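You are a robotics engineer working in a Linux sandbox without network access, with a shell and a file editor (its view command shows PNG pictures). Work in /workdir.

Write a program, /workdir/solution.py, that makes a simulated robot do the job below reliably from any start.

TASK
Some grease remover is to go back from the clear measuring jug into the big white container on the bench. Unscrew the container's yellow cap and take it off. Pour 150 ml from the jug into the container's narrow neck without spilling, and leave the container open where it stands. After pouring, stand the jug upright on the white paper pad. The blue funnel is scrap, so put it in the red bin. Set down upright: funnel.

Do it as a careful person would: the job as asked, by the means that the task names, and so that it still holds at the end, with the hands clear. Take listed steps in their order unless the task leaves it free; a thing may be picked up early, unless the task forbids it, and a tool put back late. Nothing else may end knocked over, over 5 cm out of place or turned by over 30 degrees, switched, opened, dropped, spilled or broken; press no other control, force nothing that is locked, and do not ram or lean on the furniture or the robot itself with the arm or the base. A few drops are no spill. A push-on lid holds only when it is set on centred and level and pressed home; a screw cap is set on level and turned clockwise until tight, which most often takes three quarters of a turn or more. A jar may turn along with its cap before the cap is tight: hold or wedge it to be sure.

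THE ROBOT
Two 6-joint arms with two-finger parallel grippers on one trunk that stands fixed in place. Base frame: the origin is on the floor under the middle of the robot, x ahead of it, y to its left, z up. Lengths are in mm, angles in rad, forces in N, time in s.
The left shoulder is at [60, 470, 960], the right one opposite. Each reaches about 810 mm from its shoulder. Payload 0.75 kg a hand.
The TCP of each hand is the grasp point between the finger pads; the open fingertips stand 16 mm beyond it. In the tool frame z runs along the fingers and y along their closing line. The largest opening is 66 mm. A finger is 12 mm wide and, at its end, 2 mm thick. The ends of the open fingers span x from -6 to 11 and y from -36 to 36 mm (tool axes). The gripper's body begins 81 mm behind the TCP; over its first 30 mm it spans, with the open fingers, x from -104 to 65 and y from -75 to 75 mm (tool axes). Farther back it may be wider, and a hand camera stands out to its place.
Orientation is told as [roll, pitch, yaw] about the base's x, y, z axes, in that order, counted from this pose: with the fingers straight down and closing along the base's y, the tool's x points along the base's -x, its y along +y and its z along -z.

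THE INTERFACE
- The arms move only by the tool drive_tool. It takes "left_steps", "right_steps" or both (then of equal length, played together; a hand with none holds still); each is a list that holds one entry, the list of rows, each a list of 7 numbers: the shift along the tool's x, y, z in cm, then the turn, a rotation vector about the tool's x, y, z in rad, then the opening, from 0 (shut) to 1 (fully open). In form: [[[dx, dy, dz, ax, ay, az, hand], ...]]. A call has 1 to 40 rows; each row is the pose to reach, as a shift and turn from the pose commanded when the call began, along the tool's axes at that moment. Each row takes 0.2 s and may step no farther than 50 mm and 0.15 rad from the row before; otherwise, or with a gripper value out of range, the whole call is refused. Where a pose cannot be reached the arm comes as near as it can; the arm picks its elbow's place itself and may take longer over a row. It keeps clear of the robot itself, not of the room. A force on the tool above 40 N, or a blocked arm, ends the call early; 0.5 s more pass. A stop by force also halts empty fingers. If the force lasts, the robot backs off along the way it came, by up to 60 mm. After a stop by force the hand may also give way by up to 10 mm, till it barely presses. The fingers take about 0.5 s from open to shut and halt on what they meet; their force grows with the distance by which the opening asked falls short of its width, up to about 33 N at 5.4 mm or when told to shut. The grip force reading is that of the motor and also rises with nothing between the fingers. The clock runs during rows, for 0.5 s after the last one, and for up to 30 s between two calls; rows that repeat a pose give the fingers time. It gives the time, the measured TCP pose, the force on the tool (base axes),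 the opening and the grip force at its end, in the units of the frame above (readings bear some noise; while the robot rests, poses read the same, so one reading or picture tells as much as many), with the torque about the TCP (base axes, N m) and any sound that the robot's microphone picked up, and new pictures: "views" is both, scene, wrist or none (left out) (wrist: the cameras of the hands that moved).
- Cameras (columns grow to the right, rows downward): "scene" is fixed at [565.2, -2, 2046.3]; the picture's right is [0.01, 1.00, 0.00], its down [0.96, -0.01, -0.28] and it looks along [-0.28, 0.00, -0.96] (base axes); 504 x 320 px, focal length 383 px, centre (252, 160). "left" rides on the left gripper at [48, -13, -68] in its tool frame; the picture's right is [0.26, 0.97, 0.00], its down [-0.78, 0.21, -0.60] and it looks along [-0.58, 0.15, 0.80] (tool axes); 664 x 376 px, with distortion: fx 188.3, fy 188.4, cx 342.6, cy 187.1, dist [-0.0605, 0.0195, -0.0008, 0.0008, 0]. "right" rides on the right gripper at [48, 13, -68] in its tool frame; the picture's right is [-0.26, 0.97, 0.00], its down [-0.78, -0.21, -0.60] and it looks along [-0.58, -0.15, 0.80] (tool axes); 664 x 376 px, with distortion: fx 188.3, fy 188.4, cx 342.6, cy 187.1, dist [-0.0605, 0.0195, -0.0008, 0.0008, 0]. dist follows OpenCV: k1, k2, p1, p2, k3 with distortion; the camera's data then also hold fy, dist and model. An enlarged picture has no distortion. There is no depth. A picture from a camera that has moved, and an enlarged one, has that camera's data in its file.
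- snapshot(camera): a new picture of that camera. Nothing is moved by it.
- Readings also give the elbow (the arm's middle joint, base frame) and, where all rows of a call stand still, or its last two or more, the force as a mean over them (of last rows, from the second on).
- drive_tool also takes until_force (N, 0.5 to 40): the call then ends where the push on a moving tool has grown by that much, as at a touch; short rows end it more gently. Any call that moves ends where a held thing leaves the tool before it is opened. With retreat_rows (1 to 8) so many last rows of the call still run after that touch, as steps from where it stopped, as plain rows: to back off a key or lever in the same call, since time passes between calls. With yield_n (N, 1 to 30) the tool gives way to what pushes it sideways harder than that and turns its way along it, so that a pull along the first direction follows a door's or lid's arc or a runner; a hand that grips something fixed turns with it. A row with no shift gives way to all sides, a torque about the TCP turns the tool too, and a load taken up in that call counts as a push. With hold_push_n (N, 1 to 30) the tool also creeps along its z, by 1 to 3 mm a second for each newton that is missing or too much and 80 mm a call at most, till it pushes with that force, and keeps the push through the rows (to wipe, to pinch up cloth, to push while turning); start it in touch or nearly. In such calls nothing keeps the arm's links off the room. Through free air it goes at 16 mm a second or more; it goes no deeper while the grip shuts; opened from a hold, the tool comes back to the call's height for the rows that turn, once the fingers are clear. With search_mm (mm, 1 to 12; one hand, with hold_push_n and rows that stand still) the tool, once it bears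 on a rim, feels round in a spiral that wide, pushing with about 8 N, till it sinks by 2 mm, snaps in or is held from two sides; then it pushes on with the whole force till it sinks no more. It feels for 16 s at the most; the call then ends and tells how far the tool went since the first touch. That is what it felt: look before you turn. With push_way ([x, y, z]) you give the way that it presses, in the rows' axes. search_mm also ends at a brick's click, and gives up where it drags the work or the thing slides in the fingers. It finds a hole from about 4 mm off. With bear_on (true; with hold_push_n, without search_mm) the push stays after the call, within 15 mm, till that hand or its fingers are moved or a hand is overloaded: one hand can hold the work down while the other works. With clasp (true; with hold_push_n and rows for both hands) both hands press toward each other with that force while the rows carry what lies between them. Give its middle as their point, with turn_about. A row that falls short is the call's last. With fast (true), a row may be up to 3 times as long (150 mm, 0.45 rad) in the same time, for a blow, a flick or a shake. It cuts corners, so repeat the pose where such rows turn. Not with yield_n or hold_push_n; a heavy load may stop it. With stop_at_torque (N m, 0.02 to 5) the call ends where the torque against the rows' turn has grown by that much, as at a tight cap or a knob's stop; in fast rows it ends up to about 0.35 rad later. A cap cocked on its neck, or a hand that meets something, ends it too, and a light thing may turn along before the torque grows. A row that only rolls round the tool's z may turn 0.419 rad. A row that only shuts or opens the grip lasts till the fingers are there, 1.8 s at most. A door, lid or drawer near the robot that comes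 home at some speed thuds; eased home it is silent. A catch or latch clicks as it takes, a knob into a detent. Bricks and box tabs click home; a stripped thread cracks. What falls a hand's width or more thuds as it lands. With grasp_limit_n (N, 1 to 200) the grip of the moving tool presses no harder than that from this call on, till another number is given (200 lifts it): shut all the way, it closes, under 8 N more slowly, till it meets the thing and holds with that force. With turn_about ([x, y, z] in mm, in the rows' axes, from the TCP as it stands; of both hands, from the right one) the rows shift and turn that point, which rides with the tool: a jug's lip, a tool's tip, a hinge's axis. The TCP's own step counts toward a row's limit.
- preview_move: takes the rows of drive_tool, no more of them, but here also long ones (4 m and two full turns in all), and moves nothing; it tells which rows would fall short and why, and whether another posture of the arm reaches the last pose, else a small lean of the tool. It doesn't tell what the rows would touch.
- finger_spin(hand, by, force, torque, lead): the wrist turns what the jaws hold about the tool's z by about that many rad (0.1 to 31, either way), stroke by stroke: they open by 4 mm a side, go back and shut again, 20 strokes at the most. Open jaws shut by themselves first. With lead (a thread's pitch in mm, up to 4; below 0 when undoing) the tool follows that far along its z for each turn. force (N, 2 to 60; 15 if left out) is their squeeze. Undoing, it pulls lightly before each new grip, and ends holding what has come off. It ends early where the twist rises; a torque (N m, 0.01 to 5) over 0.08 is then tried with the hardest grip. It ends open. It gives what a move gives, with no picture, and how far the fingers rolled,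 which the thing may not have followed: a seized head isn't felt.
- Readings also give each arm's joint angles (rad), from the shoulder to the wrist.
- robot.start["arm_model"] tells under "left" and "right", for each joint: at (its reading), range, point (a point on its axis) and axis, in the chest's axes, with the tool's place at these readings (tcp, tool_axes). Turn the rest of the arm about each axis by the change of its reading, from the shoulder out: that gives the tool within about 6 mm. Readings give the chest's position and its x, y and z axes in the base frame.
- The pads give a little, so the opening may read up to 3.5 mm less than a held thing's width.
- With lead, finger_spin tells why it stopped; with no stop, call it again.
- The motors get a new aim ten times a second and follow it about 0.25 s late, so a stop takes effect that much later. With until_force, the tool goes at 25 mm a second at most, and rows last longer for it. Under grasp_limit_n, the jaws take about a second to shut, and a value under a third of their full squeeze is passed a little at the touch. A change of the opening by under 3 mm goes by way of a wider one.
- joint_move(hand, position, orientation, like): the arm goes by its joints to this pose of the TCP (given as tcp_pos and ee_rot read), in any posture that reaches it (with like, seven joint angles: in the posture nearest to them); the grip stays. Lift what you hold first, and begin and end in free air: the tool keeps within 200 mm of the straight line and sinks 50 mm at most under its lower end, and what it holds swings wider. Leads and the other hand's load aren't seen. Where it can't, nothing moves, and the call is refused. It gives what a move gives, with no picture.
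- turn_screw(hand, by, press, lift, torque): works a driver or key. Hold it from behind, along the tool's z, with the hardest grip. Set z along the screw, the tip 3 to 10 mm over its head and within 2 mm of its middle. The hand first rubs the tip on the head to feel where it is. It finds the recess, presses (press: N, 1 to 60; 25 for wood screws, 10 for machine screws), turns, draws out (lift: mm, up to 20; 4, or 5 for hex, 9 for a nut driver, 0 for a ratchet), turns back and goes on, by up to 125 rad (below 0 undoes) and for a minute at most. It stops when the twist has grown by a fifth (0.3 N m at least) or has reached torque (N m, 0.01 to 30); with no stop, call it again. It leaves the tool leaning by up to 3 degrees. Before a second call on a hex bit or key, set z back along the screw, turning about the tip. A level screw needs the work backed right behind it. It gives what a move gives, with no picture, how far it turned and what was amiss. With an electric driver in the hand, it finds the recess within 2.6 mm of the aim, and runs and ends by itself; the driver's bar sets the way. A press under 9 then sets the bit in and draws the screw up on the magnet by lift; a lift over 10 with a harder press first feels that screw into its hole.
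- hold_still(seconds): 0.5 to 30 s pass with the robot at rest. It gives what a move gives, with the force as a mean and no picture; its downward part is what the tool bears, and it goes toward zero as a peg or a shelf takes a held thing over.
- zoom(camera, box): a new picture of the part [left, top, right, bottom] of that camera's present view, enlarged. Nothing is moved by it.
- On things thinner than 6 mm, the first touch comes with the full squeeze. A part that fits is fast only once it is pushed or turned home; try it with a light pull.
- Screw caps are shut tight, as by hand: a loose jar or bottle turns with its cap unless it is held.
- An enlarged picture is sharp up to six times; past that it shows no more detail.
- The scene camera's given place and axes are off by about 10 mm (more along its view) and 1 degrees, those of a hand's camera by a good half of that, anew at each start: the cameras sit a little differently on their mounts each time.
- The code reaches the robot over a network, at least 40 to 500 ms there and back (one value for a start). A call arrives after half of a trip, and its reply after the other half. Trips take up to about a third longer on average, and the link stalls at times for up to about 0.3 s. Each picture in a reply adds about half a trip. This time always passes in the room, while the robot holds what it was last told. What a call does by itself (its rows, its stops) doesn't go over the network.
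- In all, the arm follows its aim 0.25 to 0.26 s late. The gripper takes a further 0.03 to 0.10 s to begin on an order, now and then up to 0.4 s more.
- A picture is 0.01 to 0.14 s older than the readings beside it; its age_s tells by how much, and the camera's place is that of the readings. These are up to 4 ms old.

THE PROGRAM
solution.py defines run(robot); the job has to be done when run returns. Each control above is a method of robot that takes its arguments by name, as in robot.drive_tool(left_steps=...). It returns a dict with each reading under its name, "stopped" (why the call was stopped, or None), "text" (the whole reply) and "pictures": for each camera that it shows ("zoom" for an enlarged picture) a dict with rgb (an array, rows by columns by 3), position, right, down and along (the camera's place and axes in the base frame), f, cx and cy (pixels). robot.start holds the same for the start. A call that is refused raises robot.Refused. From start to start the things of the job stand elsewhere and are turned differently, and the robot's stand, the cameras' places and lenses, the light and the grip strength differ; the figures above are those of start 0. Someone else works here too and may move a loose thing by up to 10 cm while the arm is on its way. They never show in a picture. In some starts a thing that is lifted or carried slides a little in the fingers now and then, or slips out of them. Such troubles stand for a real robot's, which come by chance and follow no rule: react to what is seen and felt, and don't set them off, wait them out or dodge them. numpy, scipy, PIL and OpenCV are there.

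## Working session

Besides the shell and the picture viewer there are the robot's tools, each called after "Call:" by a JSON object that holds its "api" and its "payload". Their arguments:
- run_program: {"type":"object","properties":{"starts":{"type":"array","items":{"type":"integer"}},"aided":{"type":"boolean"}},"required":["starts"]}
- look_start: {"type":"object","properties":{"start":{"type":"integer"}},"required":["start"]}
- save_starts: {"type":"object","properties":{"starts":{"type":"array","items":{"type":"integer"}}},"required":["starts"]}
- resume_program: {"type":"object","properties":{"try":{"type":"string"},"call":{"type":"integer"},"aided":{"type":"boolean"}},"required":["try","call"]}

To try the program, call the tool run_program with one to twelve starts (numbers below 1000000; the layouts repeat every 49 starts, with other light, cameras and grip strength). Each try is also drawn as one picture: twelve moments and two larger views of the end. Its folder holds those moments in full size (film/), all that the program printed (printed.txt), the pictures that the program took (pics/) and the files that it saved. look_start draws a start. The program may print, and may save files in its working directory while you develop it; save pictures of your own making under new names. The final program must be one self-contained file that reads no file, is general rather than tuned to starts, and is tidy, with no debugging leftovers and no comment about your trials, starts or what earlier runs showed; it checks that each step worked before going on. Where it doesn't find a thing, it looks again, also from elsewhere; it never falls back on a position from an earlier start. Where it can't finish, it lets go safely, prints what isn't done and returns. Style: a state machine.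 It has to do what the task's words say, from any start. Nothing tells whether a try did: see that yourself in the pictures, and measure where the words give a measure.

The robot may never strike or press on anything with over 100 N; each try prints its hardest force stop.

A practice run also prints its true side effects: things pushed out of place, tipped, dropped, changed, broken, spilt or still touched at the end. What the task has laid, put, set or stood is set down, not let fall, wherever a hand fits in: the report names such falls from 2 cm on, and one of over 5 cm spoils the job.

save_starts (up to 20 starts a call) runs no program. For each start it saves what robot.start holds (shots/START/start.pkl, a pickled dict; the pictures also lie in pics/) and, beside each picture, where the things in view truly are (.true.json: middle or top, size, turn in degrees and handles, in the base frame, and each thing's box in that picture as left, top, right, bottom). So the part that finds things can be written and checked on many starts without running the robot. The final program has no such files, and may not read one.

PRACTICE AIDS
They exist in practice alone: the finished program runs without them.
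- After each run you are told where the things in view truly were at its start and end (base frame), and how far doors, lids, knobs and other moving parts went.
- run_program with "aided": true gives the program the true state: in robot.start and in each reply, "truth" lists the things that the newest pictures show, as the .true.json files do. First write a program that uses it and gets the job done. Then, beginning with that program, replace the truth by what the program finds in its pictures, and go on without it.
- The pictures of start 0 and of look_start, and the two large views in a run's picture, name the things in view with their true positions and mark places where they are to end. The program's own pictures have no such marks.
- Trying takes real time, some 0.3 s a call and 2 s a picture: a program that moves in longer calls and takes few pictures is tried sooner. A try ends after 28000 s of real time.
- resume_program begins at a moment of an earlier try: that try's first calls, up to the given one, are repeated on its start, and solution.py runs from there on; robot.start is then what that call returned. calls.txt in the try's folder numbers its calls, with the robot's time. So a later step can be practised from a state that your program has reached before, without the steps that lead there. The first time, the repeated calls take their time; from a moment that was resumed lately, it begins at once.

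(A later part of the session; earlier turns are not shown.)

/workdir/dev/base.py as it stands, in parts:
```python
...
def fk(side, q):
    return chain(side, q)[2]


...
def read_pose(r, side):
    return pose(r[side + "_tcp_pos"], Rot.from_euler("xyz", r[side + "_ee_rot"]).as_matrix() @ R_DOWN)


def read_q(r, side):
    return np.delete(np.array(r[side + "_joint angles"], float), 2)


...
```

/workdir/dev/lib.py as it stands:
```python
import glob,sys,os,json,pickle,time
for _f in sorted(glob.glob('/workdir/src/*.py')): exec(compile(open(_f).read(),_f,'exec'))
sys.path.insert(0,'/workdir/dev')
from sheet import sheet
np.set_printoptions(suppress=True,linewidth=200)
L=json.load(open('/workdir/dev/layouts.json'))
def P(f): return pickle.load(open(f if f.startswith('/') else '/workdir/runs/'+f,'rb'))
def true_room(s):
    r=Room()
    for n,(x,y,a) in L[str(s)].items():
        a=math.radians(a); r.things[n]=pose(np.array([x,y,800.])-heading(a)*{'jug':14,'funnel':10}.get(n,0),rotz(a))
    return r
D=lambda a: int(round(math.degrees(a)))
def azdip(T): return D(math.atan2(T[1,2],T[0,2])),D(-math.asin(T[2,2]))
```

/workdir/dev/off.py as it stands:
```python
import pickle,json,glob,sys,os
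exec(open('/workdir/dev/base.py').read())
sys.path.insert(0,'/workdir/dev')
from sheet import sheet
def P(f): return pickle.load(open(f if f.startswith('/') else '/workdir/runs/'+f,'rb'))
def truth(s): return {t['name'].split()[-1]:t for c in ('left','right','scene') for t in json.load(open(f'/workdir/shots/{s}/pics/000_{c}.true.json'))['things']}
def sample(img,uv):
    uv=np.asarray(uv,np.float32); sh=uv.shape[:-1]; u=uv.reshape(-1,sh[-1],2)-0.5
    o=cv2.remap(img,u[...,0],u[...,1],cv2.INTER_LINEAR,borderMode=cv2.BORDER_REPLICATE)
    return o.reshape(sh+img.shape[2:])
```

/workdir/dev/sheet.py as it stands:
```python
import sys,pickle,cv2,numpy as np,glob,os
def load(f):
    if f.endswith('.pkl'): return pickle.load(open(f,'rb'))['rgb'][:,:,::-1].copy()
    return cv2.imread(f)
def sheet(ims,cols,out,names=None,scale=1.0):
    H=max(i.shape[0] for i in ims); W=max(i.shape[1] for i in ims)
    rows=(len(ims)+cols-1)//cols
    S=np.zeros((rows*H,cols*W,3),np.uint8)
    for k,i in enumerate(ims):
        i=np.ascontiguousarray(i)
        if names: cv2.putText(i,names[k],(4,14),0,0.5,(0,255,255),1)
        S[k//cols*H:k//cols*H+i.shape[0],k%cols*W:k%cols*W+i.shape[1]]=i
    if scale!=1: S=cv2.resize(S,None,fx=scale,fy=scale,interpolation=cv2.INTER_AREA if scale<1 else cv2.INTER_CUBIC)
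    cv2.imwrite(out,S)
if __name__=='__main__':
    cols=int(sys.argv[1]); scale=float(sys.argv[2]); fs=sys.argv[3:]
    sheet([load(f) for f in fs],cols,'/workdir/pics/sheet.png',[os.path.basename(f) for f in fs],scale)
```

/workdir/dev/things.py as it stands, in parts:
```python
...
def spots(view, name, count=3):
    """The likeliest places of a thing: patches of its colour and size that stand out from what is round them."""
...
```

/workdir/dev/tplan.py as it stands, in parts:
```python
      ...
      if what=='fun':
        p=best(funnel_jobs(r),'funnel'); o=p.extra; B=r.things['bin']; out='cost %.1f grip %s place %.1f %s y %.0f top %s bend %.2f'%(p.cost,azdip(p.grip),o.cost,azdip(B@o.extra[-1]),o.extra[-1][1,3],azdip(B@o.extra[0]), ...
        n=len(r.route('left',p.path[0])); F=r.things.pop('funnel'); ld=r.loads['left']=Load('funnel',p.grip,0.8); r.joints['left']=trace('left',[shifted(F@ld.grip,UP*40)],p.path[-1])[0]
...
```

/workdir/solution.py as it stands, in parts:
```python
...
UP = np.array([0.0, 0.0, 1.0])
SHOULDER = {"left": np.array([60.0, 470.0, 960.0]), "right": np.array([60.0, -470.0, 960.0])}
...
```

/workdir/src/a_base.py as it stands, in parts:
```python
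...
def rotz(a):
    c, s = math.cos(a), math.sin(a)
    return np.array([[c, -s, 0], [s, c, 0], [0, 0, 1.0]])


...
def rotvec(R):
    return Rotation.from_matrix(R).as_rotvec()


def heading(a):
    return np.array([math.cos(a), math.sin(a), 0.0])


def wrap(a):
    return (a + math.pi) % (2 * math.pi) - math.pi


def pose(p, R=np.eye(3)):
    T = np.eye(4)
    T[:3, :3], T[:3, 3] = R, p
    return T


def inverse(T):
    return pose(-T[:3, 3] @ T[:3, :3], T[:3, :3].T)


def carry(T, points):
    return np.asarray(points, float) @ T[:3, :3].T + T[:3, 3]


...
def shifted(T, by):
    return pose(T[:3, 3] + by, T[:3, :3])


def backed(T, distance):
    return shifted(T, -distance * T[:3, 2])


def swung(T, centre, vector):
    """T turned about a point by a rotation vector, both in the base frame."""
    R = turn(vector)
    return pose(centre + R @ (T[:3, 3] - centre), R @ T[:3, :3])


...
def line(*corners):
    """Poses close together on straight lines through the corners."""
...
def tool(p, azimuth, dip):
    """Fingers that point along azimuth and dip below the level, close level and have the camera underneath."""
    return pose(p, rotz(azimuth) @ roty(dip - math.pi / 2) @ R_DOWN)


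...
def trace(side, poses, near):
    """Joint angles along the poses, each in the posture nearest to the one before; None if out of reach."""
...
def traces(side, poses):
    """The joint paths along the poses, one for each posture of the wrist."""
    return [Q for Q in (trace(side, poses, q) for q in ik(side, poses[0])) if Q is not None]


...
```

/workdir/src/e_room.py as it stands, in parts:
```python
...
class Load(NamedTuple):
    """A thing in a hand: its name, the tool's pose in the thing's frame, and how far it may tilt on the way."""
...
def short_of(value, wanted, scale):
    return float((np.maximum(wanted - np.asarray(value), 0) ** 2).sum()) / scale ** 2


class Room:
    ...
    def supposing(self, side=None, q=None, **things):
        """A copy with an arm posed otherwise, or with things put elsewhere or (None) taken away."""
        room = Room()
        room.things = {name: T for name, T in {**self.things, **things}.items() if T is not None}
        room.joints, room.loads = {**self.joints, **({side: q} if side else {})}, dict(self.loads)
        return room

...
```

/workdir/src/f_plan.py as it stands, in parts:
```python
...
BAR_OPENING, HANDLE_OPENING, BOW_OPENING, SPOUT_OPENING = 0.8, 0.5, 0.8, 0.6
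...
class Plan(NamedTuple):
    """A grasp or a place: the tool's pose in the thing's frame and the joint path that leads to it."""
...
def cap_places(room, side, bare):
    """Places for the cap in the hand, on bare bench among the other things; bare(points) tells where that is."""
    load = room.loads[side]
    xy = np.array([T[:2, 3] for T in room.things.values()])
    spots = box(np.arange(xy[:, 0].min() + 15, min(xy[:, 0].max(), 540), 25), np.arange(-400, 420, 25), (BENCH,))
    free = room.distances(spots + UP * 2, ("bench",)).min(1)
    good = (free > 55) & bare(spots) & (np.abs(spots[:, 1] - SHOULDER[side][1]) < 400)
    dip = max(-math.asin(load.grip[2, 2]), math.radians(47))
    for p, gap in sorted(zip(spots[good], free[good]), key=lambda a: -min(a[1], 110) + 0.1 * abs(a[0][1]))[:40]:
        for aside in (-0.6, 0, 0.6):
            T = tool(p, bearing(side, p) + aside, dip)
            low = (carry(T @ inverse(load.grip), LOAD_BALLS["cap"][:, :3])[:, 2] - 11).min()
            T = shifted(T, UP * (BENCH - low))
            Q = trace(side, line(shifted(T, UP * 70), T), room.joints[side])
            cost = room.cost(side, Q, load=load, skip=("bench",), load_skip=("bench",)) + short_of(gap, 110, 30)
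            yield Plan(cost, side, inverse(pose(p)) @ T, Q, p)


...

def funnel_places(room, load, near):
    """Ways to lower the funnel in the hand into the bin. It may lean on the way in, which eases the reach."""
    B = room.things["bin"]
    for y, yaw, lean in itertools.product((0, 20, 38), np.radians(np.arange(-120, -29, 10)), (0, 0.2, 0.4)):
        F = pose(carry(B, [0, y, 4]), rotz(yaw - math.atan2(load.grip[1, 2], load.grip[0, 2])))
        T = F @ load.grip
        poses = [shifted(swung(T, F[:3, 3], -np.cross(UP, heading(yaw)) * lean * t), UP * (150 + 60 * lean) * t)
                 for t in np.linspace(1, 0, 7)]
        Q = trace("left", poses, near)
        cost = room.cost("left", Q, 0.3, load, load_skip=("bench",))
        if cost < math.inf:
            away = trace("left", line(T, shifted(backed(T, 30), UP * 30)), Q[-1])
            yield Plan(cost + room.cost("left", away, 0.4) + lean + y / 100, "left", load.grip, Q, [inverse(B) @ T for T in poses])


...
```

```bash
cd /workdir; export OMP_NUM_THREADS=1 OPENBLAS_NUM_THREADS=1; for w in jug fun; do python3 dev/tplan.py $w "range(0,39,2)" > /tmp/a 2>&1 & python3 dev/tplan.py $w "range(1,39,2)" > /tmp/b 2>&1; wait; sort -n /tmp/a /tmp/b; done
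```

```text
 0 yaw  -72 direct 9.4 (grasp 4.1) | cost 9.4 dip 10 psi 130 pour 5.3 bend 1.28 q4 0.12 place -70 0.0 routes [40, 20, 14, 11] 1.2s
 1 yaw   91 direct - (grasp inf) turn -91 cost 5.9 dip 90 | cost 5.3 dip 10 psi 130 pour 2.6 bend 1.42 q4 0.21 place -50 0.2 routes [28, 22, 15, 16] 1.6s
 2 yaw  -90 direct 6.0 (grasp 3.8) | cost 6.0 dip 18 psi 150 pour 2.2 bend 1.27 q4 0.16 place -80 0.0 routes [38, 21, 20, 18] 1.5s
 3 yaw   81 direct - (grasp inf) turn -103 cost 6.5 dip 65 | cost 5.9 dip 10 psi 150 pour 3.4 bend 1.18 q4 0.17 place -70 0.1 routes [32, 22, 16, 15] 1.1s
 4 yaw  -90 direct 8.2 (grasp 4.3) | cost 8.2 dip 18 psi 150 pour 3.6 bend 1.12 q4 0.20 place -60 0.2 routes [40, 20, 21, 15] 1.4s
 5 yaw  -84 direct 10.3 (grasp 2.3) | cost 10.3 dip 18 psi 140 pour 6.7 bend 1.07 q4 0.22 place -90 0.0 routes [28, 20, 22, 21] 1.0s
 6 yaw    7 direct 3.2 (grasp 2.5) | cost 3.2 dip 10 psi 160 pour 0.5 bend 1.47 q4 0.34 place -80 0.2 routes [29, 24, 13, 22] 1.2s
 7 yaw -108 direct 7.1 (grasp 4.5) | cost 7.1 dip 18 psi 150 pour 2.2 bend 1.27 q4 0.16 place -140 0.3 routes [42, 21, 21, 23] 1.4s
 8 yaw  -90 direct - (grasp inf) turn 46 cost 5.4 dip 90 | cost 5.4 dip 10 psi 130 pour 2.8 bend 1.41 q4 0.20 place -90 0.1 routes [29, 22, 17, 21] 1.0s
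 9 yaw   21 direct 5.5 (grasp 2.9) | cost 5.5 dip 10 psi 130 pour 2.4 bend 1.43 q4 0.23 place -120 0.2 routes [22, 22, 15, 18] 1.1s
10 yaw   20 direct 6.8 (grasp 2.8) | cost 6.8 dip 10 psi 150 pour 3.8 bend 1.26 q4 0.07 place -110 0.2 routes [21, 21, 16, 18] 1.0s
11 yaw  -48 direct 7.6 (grasp 2.3) | cost 7.6 dip 10 psi 130 pour 5.2 bend 1.15 q4 0.19 place -70 0.1 routes [27, 20, 17, 14] 1.1s
12 yaw  -85 direct - (grasp inf) turn 41 cost 5.2 dip 90 | cost 5.3 dip 10 psi 150 pour 2.8 bend 1.27 q4 0.13 place -70 0.1 routes [28, 22, 17, 15] 1.2s
13 yaw -100 direct - (grasp inf) turn 78 cost 5.7 dip 90 | cost 3.6 dip 10 psi 160 pour 1.1 bend 1.39 q4 0.24 place -80 0.1 routes [32, 21, 16, 19] 1.3s
14 yaw  147 direct - (grasp inf) turn 103 cost 6.0 dip 90 | cost 5.4 dip 10 psi 130 pour 2.7 bend 1.42 q4 0.21 place -130 0.2 routes [37, 22, 16, 20] 1.6s
15 yaw   98 direct - (grasp inf) turn -98 cost 6.6 dip 65 | cost 8.1 dip 18 psi 140 pour 4.1 bend 1.24 q4 0.17 place -80 0.0 routes [20, 22, 14, 14] 1.3s
16 yaw    0 direct 3.0 (grasp 2.5) | cost 3.0 dip 10 psi 160 pour 0.4 bend 1.36 q4 0.37 place -90 0.0 routes [36, 23, 14, 18] 1.3s
17 yaw  -90 direct 7.5 (grasp 2.6) | cost 7.5 dip 18 psi 140 pour 3.8 bend 1.20 q4 0.17 place -100 0.0 routes [33, 22, 17, 21] 1.6s
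18 yaw   -2 direct 6.2 (grasp 2.5) | cost 6.2 dip 10 psi 120 pour 3.6 bend 1.40 q4 0.41 place -80 0.1 routes [29, 22, 15, 18] 1.4s
19 yaw  -94 direct 7.7 (grasp 4.2) | cost 7.7 dip 10 psi 120 pour 3.2 bend 1.37 q4 0.46 place -80 0.3 routes [43, 22, 14, 11] 3.8s
20 yaw  -90 direct 6.6 (grasp 4.0) | cost 6.6 dip 18 psi 130 pour 2.3 bend 1.32 q4 0.28 place -130 0.3 routes [39, 23, 16, 17] 1.9s
21 yaw  126 direct - (grasp inf) turn 212 cost 6.7 dip 90 | cost 6.9 dip 10 psi 130 pour 4.4 bend 1.10 q4 0.34 place -70 0.1 routes [32, 21, 13, 20] 1.3s
22 yaw   85 direct - (grasp inf) turn -129 cost 6.3 dip 90 | cost 6.5 dip 10 psi 120 pour 3.9 bend 1.34 q4 0.41 place -80 0.2 routes [28, 23, 15, 20] 1.6s
23 yaw  108 direct - (grasp inf) turn -152 cost 6.6 dip 65 | cost 5.8 dip 10 psi 130 pour 3.3 bend 1.19 q4 0.25 place -70 0.2 routes [28, 20, 15, 20] 1.6s
24 yaw  -90 direct 6.7 (grasp 4.3) | cost 6.7 dip 26 psi 150 pour 0.8 bend 1.22 q4 0.35 place -80 0.1 routes [36, 20, 26, 16] 1.4s
25 yaw  -90 direct 6.5 (grasp 2.5) | cost 6.5 dip 10 psi 130 pour 3.9 bend 1.24 q4 0.18 place -80 0.0 routes [32, 20, 14, 17] 1.1s
26 yaw  -50 direct 18.9 (grasp 2.3) | cost 18.9 dip 18 psi 140 pour 15.1 bend 0.89 q4 0.28 place -90 0.2 routes [26, 21, 16, 14] 0.7s
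27 yaw  -85 direct - (grasp inf) turn 63 cost 5.5 dip 90 | cost 3.8 dip 10 psi 160 pour 1.2 bend 1.35 q4 0.22 place -90 0.1 routes [32, 21, 17, 23] 1.6s
28 yaw  166 direct - (grasp inf) turn 150 cost 6.0 dip 90 | cost 4.8 dip 10 psi 160 pour 2.4 bend 1.17 q4 0.22 place -70 0.1 routes [28, 20, 16, 16] 1.4s
29 yaw  -85 direct 8.0 (grasp 5.7) | cost 8.0 dip 18 psi 150 pour 2.1 bend 1.24 q4 0.17 place -120 0.2 routes [41, 20, 18, 21] 1.7s
30 yaw -179 direct - (grasp inf) turn 135 cost 6.0 dip 90 | cost 6.3 dip 10 psi 150 pour 3.9 bend 1.23 q4 0.09 place -80 0.1 routes [28, 21, 16, 17] 1.1s
31 yaw -170 direct - (grasp inf) turn 126 cost 5.9 dip 90 | cost 5.8 dip 10 psi 130 pour 3.2 bend 1.40 q4 0.19 place -120 0.2 routes [28, 22, 15, 19] 1.0s
32 yaw  143 direct - (grasp inf) turn 173 cost 6.4 dip 90 | cost 3.1 dip 10 psi 160 pour 0.7 bend 1.30 q4 0.34 place -80 0.0 routes [28, 23, 16, 16] 1.4s
33 yaw   88 direct - (grasp inf) turn -88 cost 6.4 dip 65 | cost 5.5 dip 10 psi 130 pour 2.6 bend 1.42 q4 0.21 place -70 0.0 routes [22, 22, 15, 13] 1.5s
34 yaw   13 direct 13.5 (grasp 2.7) | cost 13.5 dip 18 psi 140 pour 9.6 bend 0.99 q4 0.25 place -90 0.0 routes [23, 21, 15, 20] 0.7s
35 yaw  103 direct - (grasp inf) turn -125 cost 6.1 dip 90 | cost 5.8 dip 10 psi 150 pour 3.2 bend 1.33 q4 0.10 place -70 0.1 routes [32, 21, 16, 15] 1.2s
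36 yaw  -82 direct - (grasp inf) turn 60 cost 5.5 dip 90 | cost 5.7 dip 10 psi 130 pour 3.0 bend 1.40 q4 0.19 place -60 0.2 routes [32, 22, 16, 17] 1.3s
37 yaw  157 direct - (grasp inf) turn 93 cost 6.0 dip 90 | cost 8.8 dip 18 psi 140 pour 5.1 bend 1.14 q4 0.20 place -80 0.0 routes [33, 21, 20, 14] 1.8s
38 yaw   -9 direct 5.5 (grasp 2.5) | cost 5.5 dip 10 psi 150 pour 2.9 bend 1.29 q4 0.12 place -100 0.1 routes [35, 22, 14, 23] 1.0s
 0 cost 6.9 grip (-165, 62) place 6.8 (-30, 62) y 38 top (-30, 51) bend 1.03 gap 11 routes [18, 16] 2.0s
 1 cost 7.6 grip (15, 52) place 7.3 (-90, 52) y 0 top (-90, 29) bend 1.04 gap 11 routes [25, 20] 3.4s
 2 cost 9.4 grip (150, 62) place 9.0 (-80, 62) y 38 top (-80, 39) bend 1.04 gap 10 routes [15, 16] 2.3s
 3  FAIL no way to funnel 0.9s
 4 cost 5.7 grip (0, 62) place 5.5 (-90, 62) y 0 top (-90, 39) bend 1.13 gap 10 routes [23, 19] 3.0s
 5  FAIL no way to funnel 0.8s
 6 cost 13.6 grip (0, 62) place 13.5 (-60, 62) y 38 top (-60, 51) bend 0.88 gap 10 routes [21, 16] 1.7s
 7 cost 9.3 grip (150, 62) place 8.9 (-80, 62) y 38 top (-80, 39) bend 1.04 gap 10 routes [21, 17] 2.2s
 8 cost 8.0 grip (0, 62) place 7.9 (-80, 62) y 38 top (-80, 39) bend 1.09 gap 10 routes [24, 25] 2.2s
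 9 cost 7.0 grip (165, 52) place 6.8 (-90, 52) y 0 top (-90, 29) bend 1.08 gap 11 routes [18, 17] 2.7s
10 cost 39.8 grip (0, 52) place 39.6 (-90, 52) y 38 top (-90, 29) bend 0.76 gap 1 routes [17, 16] 1.2s
11 cost 16.7 grip (15, 62) place 16.5 (-30, 62) y 38 top (-30, 51) bend 0.83 gap 11 routes [18, 17] 1.4s
12  FAIL no way to funnel 0.7s
13 cost 5.8 grip (-165, 62) place 5.5 (-30, 62) y 38 top (-30, 51) bend 1.05 gap 11 routes [17, 19] 2.1s
14 cost 7.9 grip (180, 52) place 7.7 (-90, 52) y 0 top (-90, 29) bend 1.02 gap 10 routes [20, 17] 2.2s
15  FAIL no way to funnel 0.8s
16 cost 15.2 grip (15, 62) place 15.0 (-40, 62) y 38 top (-40, 51) bend 0.86 gap 10 routes [21, 18] 1.9s
17 cost 24.3 grip (15, 62) place 24.1 (-80, 62) y 38 top (-80, 39) bend 0.78 gap 10 routes [19, 24] 2.4s
18 cost 6.4 grip (-165, 62) place 6.1 (-30, 62) y 38 top (-30, 51) bend 1.06 gap 11 routes [23, 22] 2.0s
19 cost 6.3 grip (0, 62) place 6.2 (-50, 62) y 20 top (-50, 51) bend 1.01 gap 10 routes [16, 16] 2.0s
20 cost 7.8 grip (180, 52) place 7.6 (-90, 52) y 0 top (-90, 29) bend 1.05 gap 10 routes [18, 25] 2.3s
21 cost 5.4 grip (15, 62) place 5.3 (-40, 62) y 20 top (-40, 51) bend 1.02 gap 10 routes [20, 17] 2.0s
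22 cost 12.9 grip (-15, 62) place 12.7 (-80, 62) y 38 top (-80, 39) bend 0.94 gap 10 routes [17, 20] 1.8s
23 cost 6.9 grip (180, 52) place 6.7 (-90, 52) y 0 top (-90, 29) bend 1.14 gap 10 routes [19, 21] 2.4s
24 cost 6.3 grip (-15, 52) place 6.0 (-80, 52) y 0 top (-80, 29) bend 1.02 gap 10 routes [17, 16] 2.2s
25 cost 5.9 grip (-165, 62) place 5.8 (-40, 62) y 20 top (-40, 51) bend 1.03 gap 10 routes [18, 17] 2.0s
26  FAIL no way to funnel 0.7s
27 cost 12.8 grip (0, 62) place 12.7 (-80, 62) y 38 top (-80, 39) bend 0.93 gap 10 routes [22, 19] 1.9s
28 cost 19.2 grip (180, 62) place 19.0 (-50, 62) y 38 top (-50, 51) bend 0.82 gap 10 routes [25, 19] 1.5s
29 cost 4.2 grip (0, 62) place 4.0 (-80, 62) y 0 top (-80, 39) bend 1.08 gap 10 routes [16, 16] 2.6s
30 cost 16.0 grip (15, 62) place 15.7 (-30, 62) y 38 top (-30, 51) bend 0.84 gap 11 routes [18, 17] 1.3s
31 cost 8.6 grip (0, 62) place 8.4 (-80, 62) y 38 top (-80, 39) bend 1.05 gap 10 routes [23, 19] 2.1s
32 cost 27.4 grip (165, 62) place 27.2 (-60, 62) y 38 top (-60, 51) bend 0.74 gap 10 routes [24, 15] 1.2s
33 cost 7.5 grip (180, 52) place 7.3 (-90, 52) y 0 top (-90, 29) bend 1.04 gap 10 routes [18, 22] 2.2s
34  FAIL no way to funnel 0.6s
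35  FAIL no way to funnel 1.0s
36 cost 9.1 grip (180, 52) place 9.0 (-90, 52) y 0 top (-90, 29) bend 0.98 gap 10 routes [22, 22] 2.1s
37  FAIL no way to funnel 0.7s
38  FAIL no way to funnel 0.9s
```

```bash
cd /workdir; python3 - <<'E'
s=open('src/f_plan.py').read()
a=s.index('def funnel_places')
s=s[:a]+'''def funnel_places(room, load, near=None):
    """Ways to lower the funnel in the hand into the bin. It may lean on the way in, which eases the reach."""
    B = room.things["bin"]
    for y, yaw, lean in itertools.product((0, 22, 42), np.radians(np.arange(-100, -19, 10)), (0.1, 0.35)):
        F = pose(carry(B, [0, y, 4]), rotz(yaw - math.atan2(load.grip[1, 2], load.grip[0, 2])))
        T = F @ load.grip
        poses = [shifted(swung(T, F[:3, 3], -np.cross(UP, heading(yaw)) * lean * t), UP * (150 + 60 * lean) * t)
                 for t in np.linspace(1, 0, 7)]
        for Q in traces("left", poses):
            cost = room.cost("left", Q, 0.3, load, load_skip=("bench",), precise=False) + lean + y / 100
            if cost < math.inf:
                away = trace("left", line(T, shifted(backed(T, 30), UP * 20)), Q[-1])
                cost += room.cost("left", away, 0.4, precise=False) + (0 if near is None else 0.3 * np.abs(Q[0] - near).max())
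                yield Plan(cost, "left", load.grip, Q, [inverse(B) @ T for T in poses])


def funnel_jobs(room):
    """Grasps on the funnel's spout, judged with the place in the bin. The tab has to end along the bin."""
    F = room.things["funnel"]
    empty = room.supposing(funnel=None)
    for (dip, roll), height in itertools.product(np.radians([(62, 0), (52, 0), (50, 180), (42, 180), (35, 180)]), (108, 117)):
        grasps = []
        for aside in np.radians(np.arange(0, 360, 15)):
            grip = tool([0, 0, height], aside, dip) @ pose([0, 0, 0], rotz(roll))
            for Q in traces("left", line(backed(F @ grip, 80), F @ grip)):
                cost = room.cost("left", Q, SPOUT_OPENING, skip=("spout",)) + (height - 108) / 4
                grasps.append(Plan(cost, "left", grip, Q, aside))
        for low, high in ((-0.1, 0.4), (0.4, 0.9), (-0.6, -0.1)):
            for grasp in ranked(plan for plan in grasps if low <= wrap(2 * plan.extra) / 2 < high)[:1]:
                for place in ranked(funnel_places(empty, Load("funnel", grasp.grip), grasp.path[-1]))[:1]:
                    yield grasp._replace(cost=grasp.cost + place.cost, extra=place)
'''
s=s.replace("good = (free > 55) & bare(spots) & (np.abs(spots[:, 1] - SHOULDER[side][1]) < 400)","good = (free > 42) & bare(spots) & (np.abs(spots[:, 1] - SHOULDER[side][1]) < 420)")
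s=s.replace("key=lambda a: -min(a[1], 110) + 0.1 * abs(a[0][1]))[:40]","key=lambda a: -a[1])[:80]").replace("for aside in (-0.6, 0, 0.6):","for aside in (-1.2, -0.6, 0, 0.6, 1.2):")
s=s.replace("+ short_of(gap, 110, 30)","+ short_of(gap, 100, 30) + abs(p[1]) / 400")
open('src/f_plan.py','w').write(s)
s=open('dev/tplan.py').read()
s=s.replace("out='cost %.1f grip %s place","out='roll %d z %d '%(p.grip[2,0]>0,p.grip[2,3]); out+='cost %.1f grip %s place")
open('dev/tplan.py','w').write(s)
E
export OMP_NUM_THREADS=1 OPENBLAS_NUM_THREADS=1; for w in fun; do python3 dev/tplan.py $w "range(0,39,2)" > /tmp/a 2>&1 & python3 dev/tplan.py $w "range(1,39,2)" > /tmp/b 2>&1; wait; sort -n /tmp/a /tmp/b; done; python3 dev/tplan.py open "(22,32,35,36)"
```

```text
 0 roll 1 z 108 cost 5.6 grip (150, 50) place 5.4 (-70, 50) y 22 top (-70, 30) bend 1.08 gap 8 routes [17, 16] 7.8s
 1 roll 1 z 108 cost 5.5 grip (30, 50) place 5.4 (-90, 50) y 22 top (-90, 30) bend 1.16 gap 11 routes [19, 24] 8.7s
 2 roll 1 z 108 cost 5.6 grip (45, 50) place 5.5 (-90, 50) y 22 top (-90, 30) bend 1.08 gap 11 routes [17, 23] 7.7s
 3 roll 1 z 117 cost 22.0 grip (-15, 35) place 19.5 (-80, 35) y 42 top (-80, 15) bend 0.89 gap 8 routes [26, 20] 3.6s
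 4 roll 1 z 108 cost 5.0 grip (30, 50) place 4.9 (-100, 50) y 22 top (-100, 30) bend 1.19 gap 10 routes [18, 18] 8.3s
 5 roll 1 z 117 cost 17.7 grip (-30, 35) place 15.3 (-80, 35) y 42 top (-80, 15) bend 0.97 gap 8 routes [19, 14] 4.2s
 6 roll 1 z 108 cost 6.1 grip (45, 50) place 5.9 (-70, 50) y 22 top (-70, 30) bend 1.03 gap 10 routes [27, 20] 6.8s
 7 roll 1 z 108 cost 5.5 grip (150, 50) place 5.3 (-90, 50) y 22 top (-90, 30) bend 1.08 gap 11 routes [20, 16] 7.4s
 8 roll 1 z 108 cost 5.5 grip (-30, 50) place 5.3 (-90, 50) y 22 top (-90, 30) bend 1.13 gap 11 routes [23, 17] 7.3s
 9 roll 1 z 108 cost 5.6 grip (150, 50) place 5.5 (-90, 50) y 22 top (-90, 30) bend 1.19 gap 11 routes [18, 18] 7.7s
10 roll 1 z 117 cost 10.9 grip (-30, 42) place 8.5 (-80, 42) y 42 top (-80, 22) bend 1.06 gap 10 routes [17, 16] 5.4s
11 roll 1 z 108 cost 7.6 grip (-15, 50) place 7.5 (-60, 50) y 42 top (-60, 30) bend 1.06 gap 11 routes [18, 16] 5.6s
12 roll 1 z 117 cost 16.3 grip (-15, 42) place 13.8 (-80, 42) y 42 top (-80, 22) bend 0.91 gap 10 routes [28, 29] 3.2s
13 roll 1 z 108 cost 4.2 grip (150, 50) place 4.1 (-80, 50) y 22 top (-80, 30) bend 1.13 gap 10 routes [17, 18] 7.7s
14 roll 1 z 108 cost 5.5 grip (150, 50) place 5.3 (-90, 50) y 22 top (-90, 30) bend 1.14 gap 11 routes [21, 21] 6.3s
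15 roll 1 z 117 cost 13.9 grip (0, 42) place 11.5 (-70, 42) y 42 top (-70, 22) bend 0.95 gap 11 routes [18, 17] 3.4s
16 roll 1 z 108 cost 6.7 grip (0, 50) place 6.5 (-70, 50) y 42 top (-70, 30) bend 1.06 gap 11 routes [21, 20] 5.6s
17 roll 1 z 108 cost 9.6 grip (-30, 50) place 9.5 (-80, 50) y 42 top (-80, 30) bend 1.03 gap 9 routes [19, 21] 5.4s
18 roll 1 z 108 cost 4.6 grip (-150, 50) place 4.4 (-80, 50) y 22 top (-80, 30) bend 1.08 gap 11 routes [19, 24] 6.5s
19 roll 1 z 108 cost 4.3 grip (-30, 50) place 4.1 (-80, 50) y 22 top (-80, 30) bend 1.09 gap 10 routes [16, 15] 6.6s
20 roll 1 z 108 cost 5.5 grip (30, 50) place 5.4 (-90, 50) y 22 top (-90, 30) bend 1.17 gap 11 routes [17, 20] 6.6s
21 roll 1 z 108 cost 4.1 grip (-30, 50) place 3.9 (-80, 50) y 22 top (-80, 30) bend 1.09 gap 10 routes [19, 15] 6.5s
22 roll 1 z 108 cost 6.6 grip (-15, 50) place 6.4 (-90, 50) y 42 top (-90, 30) bend 1.05 gap 11 routes [25, 21] 6.1s
23 roll 1 z 108 cost 5.6 grip (150, 50) place 5.5 (-90, 50) y 22 top (-90, 30) bend 1.24 gap 11 routes [15, 20] 6.7s
24 roll 1 z 108 cost 4.3 grip (-30, 50) place 4.1 (-80, 50) y 22 top (-80, 30) bend 1.15 gap 10 routes [17, 16] 7.0s
25 roll 1 z 108 cost 4.3 grip (150, 50) place 4.1 (-80, 50) y 22 top (-80, 30) bend 1.08 gap 10 routes [17, 17] 6.2s
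26 roll 1 z 117 cost 21.0 grip (15, 42) place 18.5 (-60, 42) y 42 top (-60, 22) bend 0.88 gap 9 routes [27, 18] 2.7s
27 roll 1 z 108 cost 6.0 grip (-30, 50) place 5.7 (-90, 50) y 42 top (-90, 30) bend 1.08 gap 11 routes [21, 16] 6.2s
28 roll 1 z 108 cost 8.7 grip (-15, 50) place 8.5 (-70, 50) y 42 top (-70, 30) bend 1.03 gap 10 routes [27, 23] 5.1s
29 roll 1 z 108 cost 4.0 grip (-30, 50) place 3.9 (-90, 50) y 22 top (-90, 30) bend 1.24 gap 11 routes [15, 15] 7.3s
30 roll 1 z 108 cost 7.6 grip (-15, 50) place 7.5 (-60, 50) y 42 top (-60, 30) bend 1.07 gap 11 routes [17, 16] 4.8s
31 roll 1 z 108 cost 5.5 grip (30, 50) place 5.4 (-90, 50) y 22 top (-90, 30) bend 1.09 gap 11 routes [15, 20] 6.5s
32 roll 1 z 108 cost 8.6 grip (45, 50) place 8.2 (-70, 50) y 42 top (-70, 30) bend 0.99 gap 10 routes [23, 19] 4.5s
33 roll 1 z 108 cost 5.5 grip (150, 50) place 5.4 (-90, 50) y 22 top (-90, 30) bend 1.16 gap 11 routes [18, 27] 6.4s
34 roll 1 z 117 cost 26.4 grip (15, 35) place 24.0 (-80, 35) y 42 top (-80, 15) bend 0.82 gap 8 routes [20, 15] 2.2s
35 roll 1 z 117 cost 12.3 grip (-30, 42) place 9.9 (-80, 42) y 42 top (-80, 22) bend 0.99 gap 10 routes [20, 16] 4.0s
36 roll 1 z 108 cost 5.5 grip (-150, 50) place 5.3 (-90, 50) y 22 top (-90, 30) bend 1.10 gap 11 routes [22, 16] 6.0s
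37 roll 1 z 117 cost 21.8 grip (0, 35) place 19.3 (-80, 35) y 42 top (-80, 15) bend 0.89 gap 8 routes [27, 24] 2.3s
38 roll 1 z 117 cost 14.8 grip (150, 42) place 12.4 (-80, 42) y 42 top (-80, 22) bend 0.94 gap 9 routes [21, 26] 3.6s
22 left yaw 90 cost 5.1 hold (180, 20) bend 2.00 | turn (35, 33) stroke 0.95 cost 3.8 bend 1.14 | cap [ 344. -350.] 4.0 routes 35 29 24 1.0s
32 left yaw -176 cost 4.9 hold (156, 20) bend 1.46 | turn (53, 45) stroke 0.95 cost 3.3 bend 1.09 | cap [ 427. -400.] 4.1 routes 40 28 27 1.2s
35 left yaw 90 cost 3.9 hold (180, 20) bend 1.85 | turn (22, 39) stroke 1.30 cost 2.7 bend 1.10 | cap [ 435. -400.] 2.6 routes 36 27 27 1.1s
36 left yaw 90 cost 4.3 hold (180, 20) bend 2.08 | turn (38, 39) stroke 0.95 cost 3.3 bend 1.08 | cap [ 438. -200.] 3.1 routes 34 33 20 0.8s
```

```bash
cd /workdir; python3 - <<'E'
exec(open('/workdir/dev/off.py').read())
E_=[]
for f in glob.glob('runs/017_start2/*.pkl')+glob.glob('runs/008_start2/*.pkl'):
    r=P('/workdir/'+f).get('reading')
    if r:
        for s in ('left','right'):
            A=fk(s,read_q(r,s)); B=read_pose(r,s); E_.append([*(A[:3,3]-B[:3,3]),*rotvec(A[:3,:3]@B[:3,:3].T)])
print(np.mean(E_,0).round(4),np.std(E_,0).round(4))
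print(P('017_start2/neck.pkl').keys())
E
grep -E "^(a|t[0-9]|w[0-9]|back)" runs/017_start2/printed.txt | cut -c1-110; tail -5 runs/017_start2/calls.txt | cut -c1-200; ls runs/017_start2/pics | head -5
```

```text
[-7.400e-02 -5.000e-03 -1.406e-01 -6.000e-04 -1.000e-04 -4.000e-04] [0.3314 0.3052 0.4062 0.0009 0.0011 0.0008]
dict_keys(['position', 'right', 'down', 'along', 'f', 'cx', 'cy', 'age_s', 'rgb', 'reading', 'truth', 'cmd'])
a t189.0 lip [-5.4  1.7 28.8] tilt 49.62 ml 304.1 brim 486 roll -0.2 q 4.18 F 33
t53_0 t192.1 lip [-8.1 -3.7 21.9] tilt 52.12 ml 308.5 brim 426 roll -0.6 q 3.42 F 21
t55_0 t193.8 lip [-5.7 -2.3 22.4] tilt 53.53 ml 311.5 brim 393 roll -1.2 q 3.75 F 33
t56_0 t195.5 lip [-4.7  0.7 29.7] tilt 56.15 ml 306.7 brim 333 roll 0.1 q 3.48 F 33
t56_1 t198.4 lip [-3.9  1.4 29.7] tilt 56.28 ml 304.0 brim 330 roll -0.1 q 3.52 F 28
t57_0 t199.6 lip [-3.1  1.3 29.2] tilt 56.53 ml 306.9 brim 324 roll -0.3 q 3.63 F 11
t57_1 t202.5 lip [-3.1  1.3 30.7] tilt 56.85 ml 286.1 brim 317 roll -0.1 q 3.39 F 11
t58_0 t203.7 lip [-5.7  1.  31.6] tilt 58.02 ml 309.0 brim 292 roll -0.2 q 3.82 F 9
t58_1 t206.8 lip [-5.7  0.8 33. ] tilt 58.38 ml 284.9 brim 284 roll -0.1 q 3.84 F 9
t59_0 t208.1 lip [-6.  -2.9 32.9] tilt 59.18 ml 305.1 brim 268 roll 0.2 q 3.62 F 31
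t59_1 t211.0 lip [-4.9 -2.5 33.1] tilt 59.05 ml 305.5 brim 270 roll 0.2 q 3.51 F 26
t60_0 t212.1 lip [-5.5 -0.6 27.8] tilt 59.74 ml 305.3 brim 256 roll -0.1 q 3.52 F 33
t60_1 t215.3 lip [-4.9 -0.4 28. ] tilt 59.74 ml 301.0 brim 256 roll -0.1 q 3.70 F 27
t61_0 t216.6 lip [-6.1  0.7 25.6] tilt 60.80 ml 299.7 brim 235 roll -0.7 q 3.62 F 12
t61_1 t219.4 lip [-5.3  0.6 27.6] tilt 60.70 ml 286.4 brim 237 roll -0.4 q 3.31 F 13
t62_0 t220.7 lip [-5.8  0.9 30.7] tilt 61.68 ml 282.3 brim 218 roll -0.2 q 3.40 F 14
t62_1 t223.6 lip [-5.7  0.9 32.1] tilt 61.97 ml 268.4 brim 213 roll -0.1 q 3.49 F 11
t63_0 t224.7 lip [-4.8 -1.3 35.6] tilt 63.19 ml 268.0 brim 190 roll -0.0 q 2.85 F 31
t63_1 t227.8 lip [-4.3 -1.6 35.9] tilt 63.18 ml 236.9 brim 190 roll 0.5 q 3.00 F 26
t64_0 t228.8 lip [-3.9 -0.4 33.3] tilt 63.67 ml 236.5 brim 182 roll 0.1 q 3.35 F 31
t64_1 t231.7 lip [-3.5  0.2 33. ] tilt 63.60 ml 227.4 brim 183 roll -0.0 q 3.58 F 26
t65_0 t232.9 lip [-6.  -0.8 30.2] tilt 65.07 ml 224.4 brim 158 roll -0.2 q 3.49 F 31
t65_1 t235.8 lip [-5.7 -0.2 30.1] tilt 65.22 ml 207.8 brim 155 roll -0.4 q 3.24 F 27
w0 t241.7 lip [-5.   0.2 31.3] tilt 65.19 ml 196.6 brim 156 roll -0.2 q 3.75 F 19
w1 t247.6 lip [-4.5  0.6 32.9] tilt 65.15 ml 187.5 brim 156 roll -0.2 q 3.20 F 15
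back t253.4 lip [-0.9  4.3 50.6] tilt 59.47 ml 186.7 brim 262 roll 2.7 q 2.85 F 21
223 247.6 s zoom
224 249.8 s drive_tool
225 253.4 s hold_still
226 253.5 s zoom
227 253.7 s zoom
199_zoom.json
199_zoom.png
200_left.json
200_left.png
201_scene.json
```

```bash
cd /workdir; ls -la . src dev | head -120; wc -l src/* dev/*.py
```

```text
.:
total 44
drwxr-xr-x  8 agent agent  4096 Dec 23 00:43 .
drwxr-xr-x 22 root  root   4096 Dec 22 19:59 ..
drwxr-xr-x  2 agent agent  4096 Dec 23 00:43 dev
drwxr-xr-x  2 agent agent  4096 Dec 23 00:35 pics
drwxr-xr-x 31 agent agent  4096 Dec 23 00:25 runs
drwxr-xr-x 41 agent agent  4096 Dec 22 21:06 shots
-rw-r--r--  1 agent agent 10079 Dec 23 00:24 solution.py
drwxr-xr-x  2 agent agent  4096 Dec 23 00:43 src
drwxr-xr-x  3 agent agent  4096 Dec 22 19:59 start0

dev:
total 248
drwxr-xr-x 2 agent agent 4096 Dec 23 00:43 .
drwxr-xr-x 8 agent agent 4096 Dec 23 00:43 ..
-rw-r--r-- 1 agent agent  415 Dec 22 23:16 S.json
-rw-r--r-- 1 agent agent 1215 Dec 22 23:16 X.pkl
-rw-r--r-- 1 agent agent 1215 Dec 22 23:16 X3.pkl
-rw-r--r-- 1 agent agent  581 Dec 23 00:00 an.py
-rw-r--r-- 1 agent agent 4653 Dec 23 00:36 base.py
-rw-r--r-- 1 agent agent 4653 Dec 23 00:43 base_old.py
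-rw-r--r-- 1 agent agent 1548 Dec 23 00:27 cand.py
-rw-r--r-- 1 agent agent  773 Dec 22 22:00 colors.py
-rw-r--r-- 1 agent agent 1140 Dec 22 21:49 e1.py
-rw-r--r-- 1 agent agent 2039 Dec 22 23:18 e10.py
-rw-r--r-- 1 agent agent 1046 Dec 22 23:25 e11.py
-rw-r--r-- 1 agent agent 1313 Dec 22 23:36 e12.py
-rw-r--r-- 1 agent agent 1308 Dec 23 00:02 e13.py
-rw-r--r-- 1 agent agent 1308 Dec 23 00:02 e14.py
-rw-r--r-- 1 agent agent 1107 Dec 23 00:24 e15.py
-rw-r--r-- 1 agent agent 1002 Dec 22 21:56 e2.py
-rw-r--r-- 1 agent agent  403 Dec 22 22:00 e3.py
-rw-r--r-- 1 agent agent  665 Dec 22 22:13 e4.py
-rw-r--r-- 1 agent agent 1229 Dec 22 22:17 e5.py
-rw-r--r-- 1 agent agent 1007 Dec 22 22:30 e6.py
-rw-r--r-- 1 agent agent 1200 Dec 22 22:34 e7.py
-rw-r--r-- 1 agent agent 1561 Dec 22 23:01 e8.py
-rw-r--r-- 1 agent agent  643 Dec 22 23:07 e9.py
-rw-r--r-- 1 agent agent 1115 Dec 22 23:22 fr.py
-rw-r--r-- 1 agent agent  881 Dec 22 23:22 fr2.py
-rw-r--r-- 1 agent agent 1547 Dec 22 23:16 jc3.py
-rw-r--r-- 1 agent agent 2415 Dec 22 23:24 jug.py
-rw-r--r-- 1 agent agent 3364 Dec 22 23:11 jugcal.py
-rw-r--r-- 1 agent agent 3112 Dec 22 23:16 jugcal2.py
-rw-r--r-- 1 agent agent 1960 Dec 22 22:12 jugshape.py
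-rw-r--r-- 1 agent agent  595 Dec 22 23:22 lay.py
-rw-r--r-- 1 agent agent 5219 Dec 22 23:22 layouts.json
-rw-r--r-- 1 agent agent  682 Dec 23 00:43 lib.py
-rwxr-xr-x 1 agent agent   71 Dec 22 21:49 mk.sh
-rw-r--r-- 1 agent agent  610 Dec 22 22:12 off.py
-rw-r--r-- 1 agent agent 2171 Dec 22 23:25 pourlib.py
-rw-r--r-- 1 agent agent  898 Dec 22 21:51 sheet.py
-rw-r--r-- 1 agent agent 1209 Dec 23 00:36 tc.py
-rw-r--r-- 1 agent agent 2576 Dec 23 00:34 tcal.py
-rw-r--r-- 1 agent agent 1960 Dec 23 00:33 tcon.py
-rw-r--r-- 1 agent agent  803 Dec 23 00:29 tf.py
-rw-r--r-- 1 agent agent 1752 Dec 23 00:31 tf2.py
-rw-r--r-- 1 agent agent 1474 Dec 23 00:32 tf3.py
-rw-r--r-- 1 agent agent 7497 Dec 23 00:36 things.py
-rw-r--r-- 1 agent agent 1848 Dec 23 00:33 tj.py
-rw-r--r-- 1 agent agent 1157 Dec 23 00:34 tn.py
-rw-r--r-- 1 agent agent 1520 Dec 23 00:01 tp.py
-rw-r--r-- 1 agent agent 2729 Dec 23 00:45 tplan.py
-rw-r--r-- 1 agent agent 1944 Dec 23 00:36 track.py
-rw-r--r-- 1 agent agent 4555 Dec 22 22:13 vis0.py
-rw-r--r-- 1 agent agent 7247 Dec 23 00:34 vision.py
-rw-r--r-- 1 agent agent 4533 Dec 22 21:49 xlib.py
-rw-r--r-- 1 agent agent 1963 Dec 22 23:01 xv.py

src:
total 44
drwxr-xr-x 2 agent agent  4096 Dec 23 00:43 .
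drwxr-xr-x 8 agent agent  4096 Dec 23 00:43 ..
-rw-r--r-- 1 agent agent  7022 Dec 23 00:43 a_base.py
-rw-r--r-- 1 agent agent  2506 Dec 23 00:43 b_jug.py
-rw-r--r-- 1 agent agent  8892 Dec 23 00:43 e_room.py
-rw-r--r-- 1 agent agent 11082 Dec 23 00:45 f_plan.py
   214 src/a_base.py
    67 src/b_jug.py
   165 src/e_room.py
   218 src/f_plan.py
     9 dev/an.py
   150 dev/base.py
   150 dev/base_old.py
    35 dev/cand.py
    15 dev/colors.py
    21 dev/e1.py
    30 dev/e10.py
    13 dev/e11.py
    15 dev/e12.py
    15 dev/e13.py
    15 dev/e14.py
    14 dev/e15.py
    17 dev/e2.py
     9 dev/e3.py
    17 dev/e4.py
    24 dev/e5.py
    19 dev/e6.py
    22 dev/e7.py
    22 dev/e8.py
    13 dev/e9.py
    23 dev/fr.py
    15 dev/fr2.py
    27 dev/jc3.py
    65 dev/jug.py
    52 dev/jugcal.py
    49 dev/jugcal2.py
    31 dev/jugshape.py
    11 dev/lay.py
    14 dev/lib.py
    10 dev/off.py
    24 dev/pourlib.py
    17 dev/sheet.py
    20 dev/tc.py
    31 dev/tcal.py
    24 dev/tcon.py
    15 dev/tf.py
    34 dev/tf2.py
    21 dev/tf3.py
   139 dev/things.py
    26 dev/tj.py
    14 dev/tn.py
    18 dev/tp.py
    23 dev/tplan.py
    51 dev/track.py
   101 dev/vis0.py
   164 dev/vision.py
    83 dev/xlib.py
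    36 dev/xv.py
  2427 total
```

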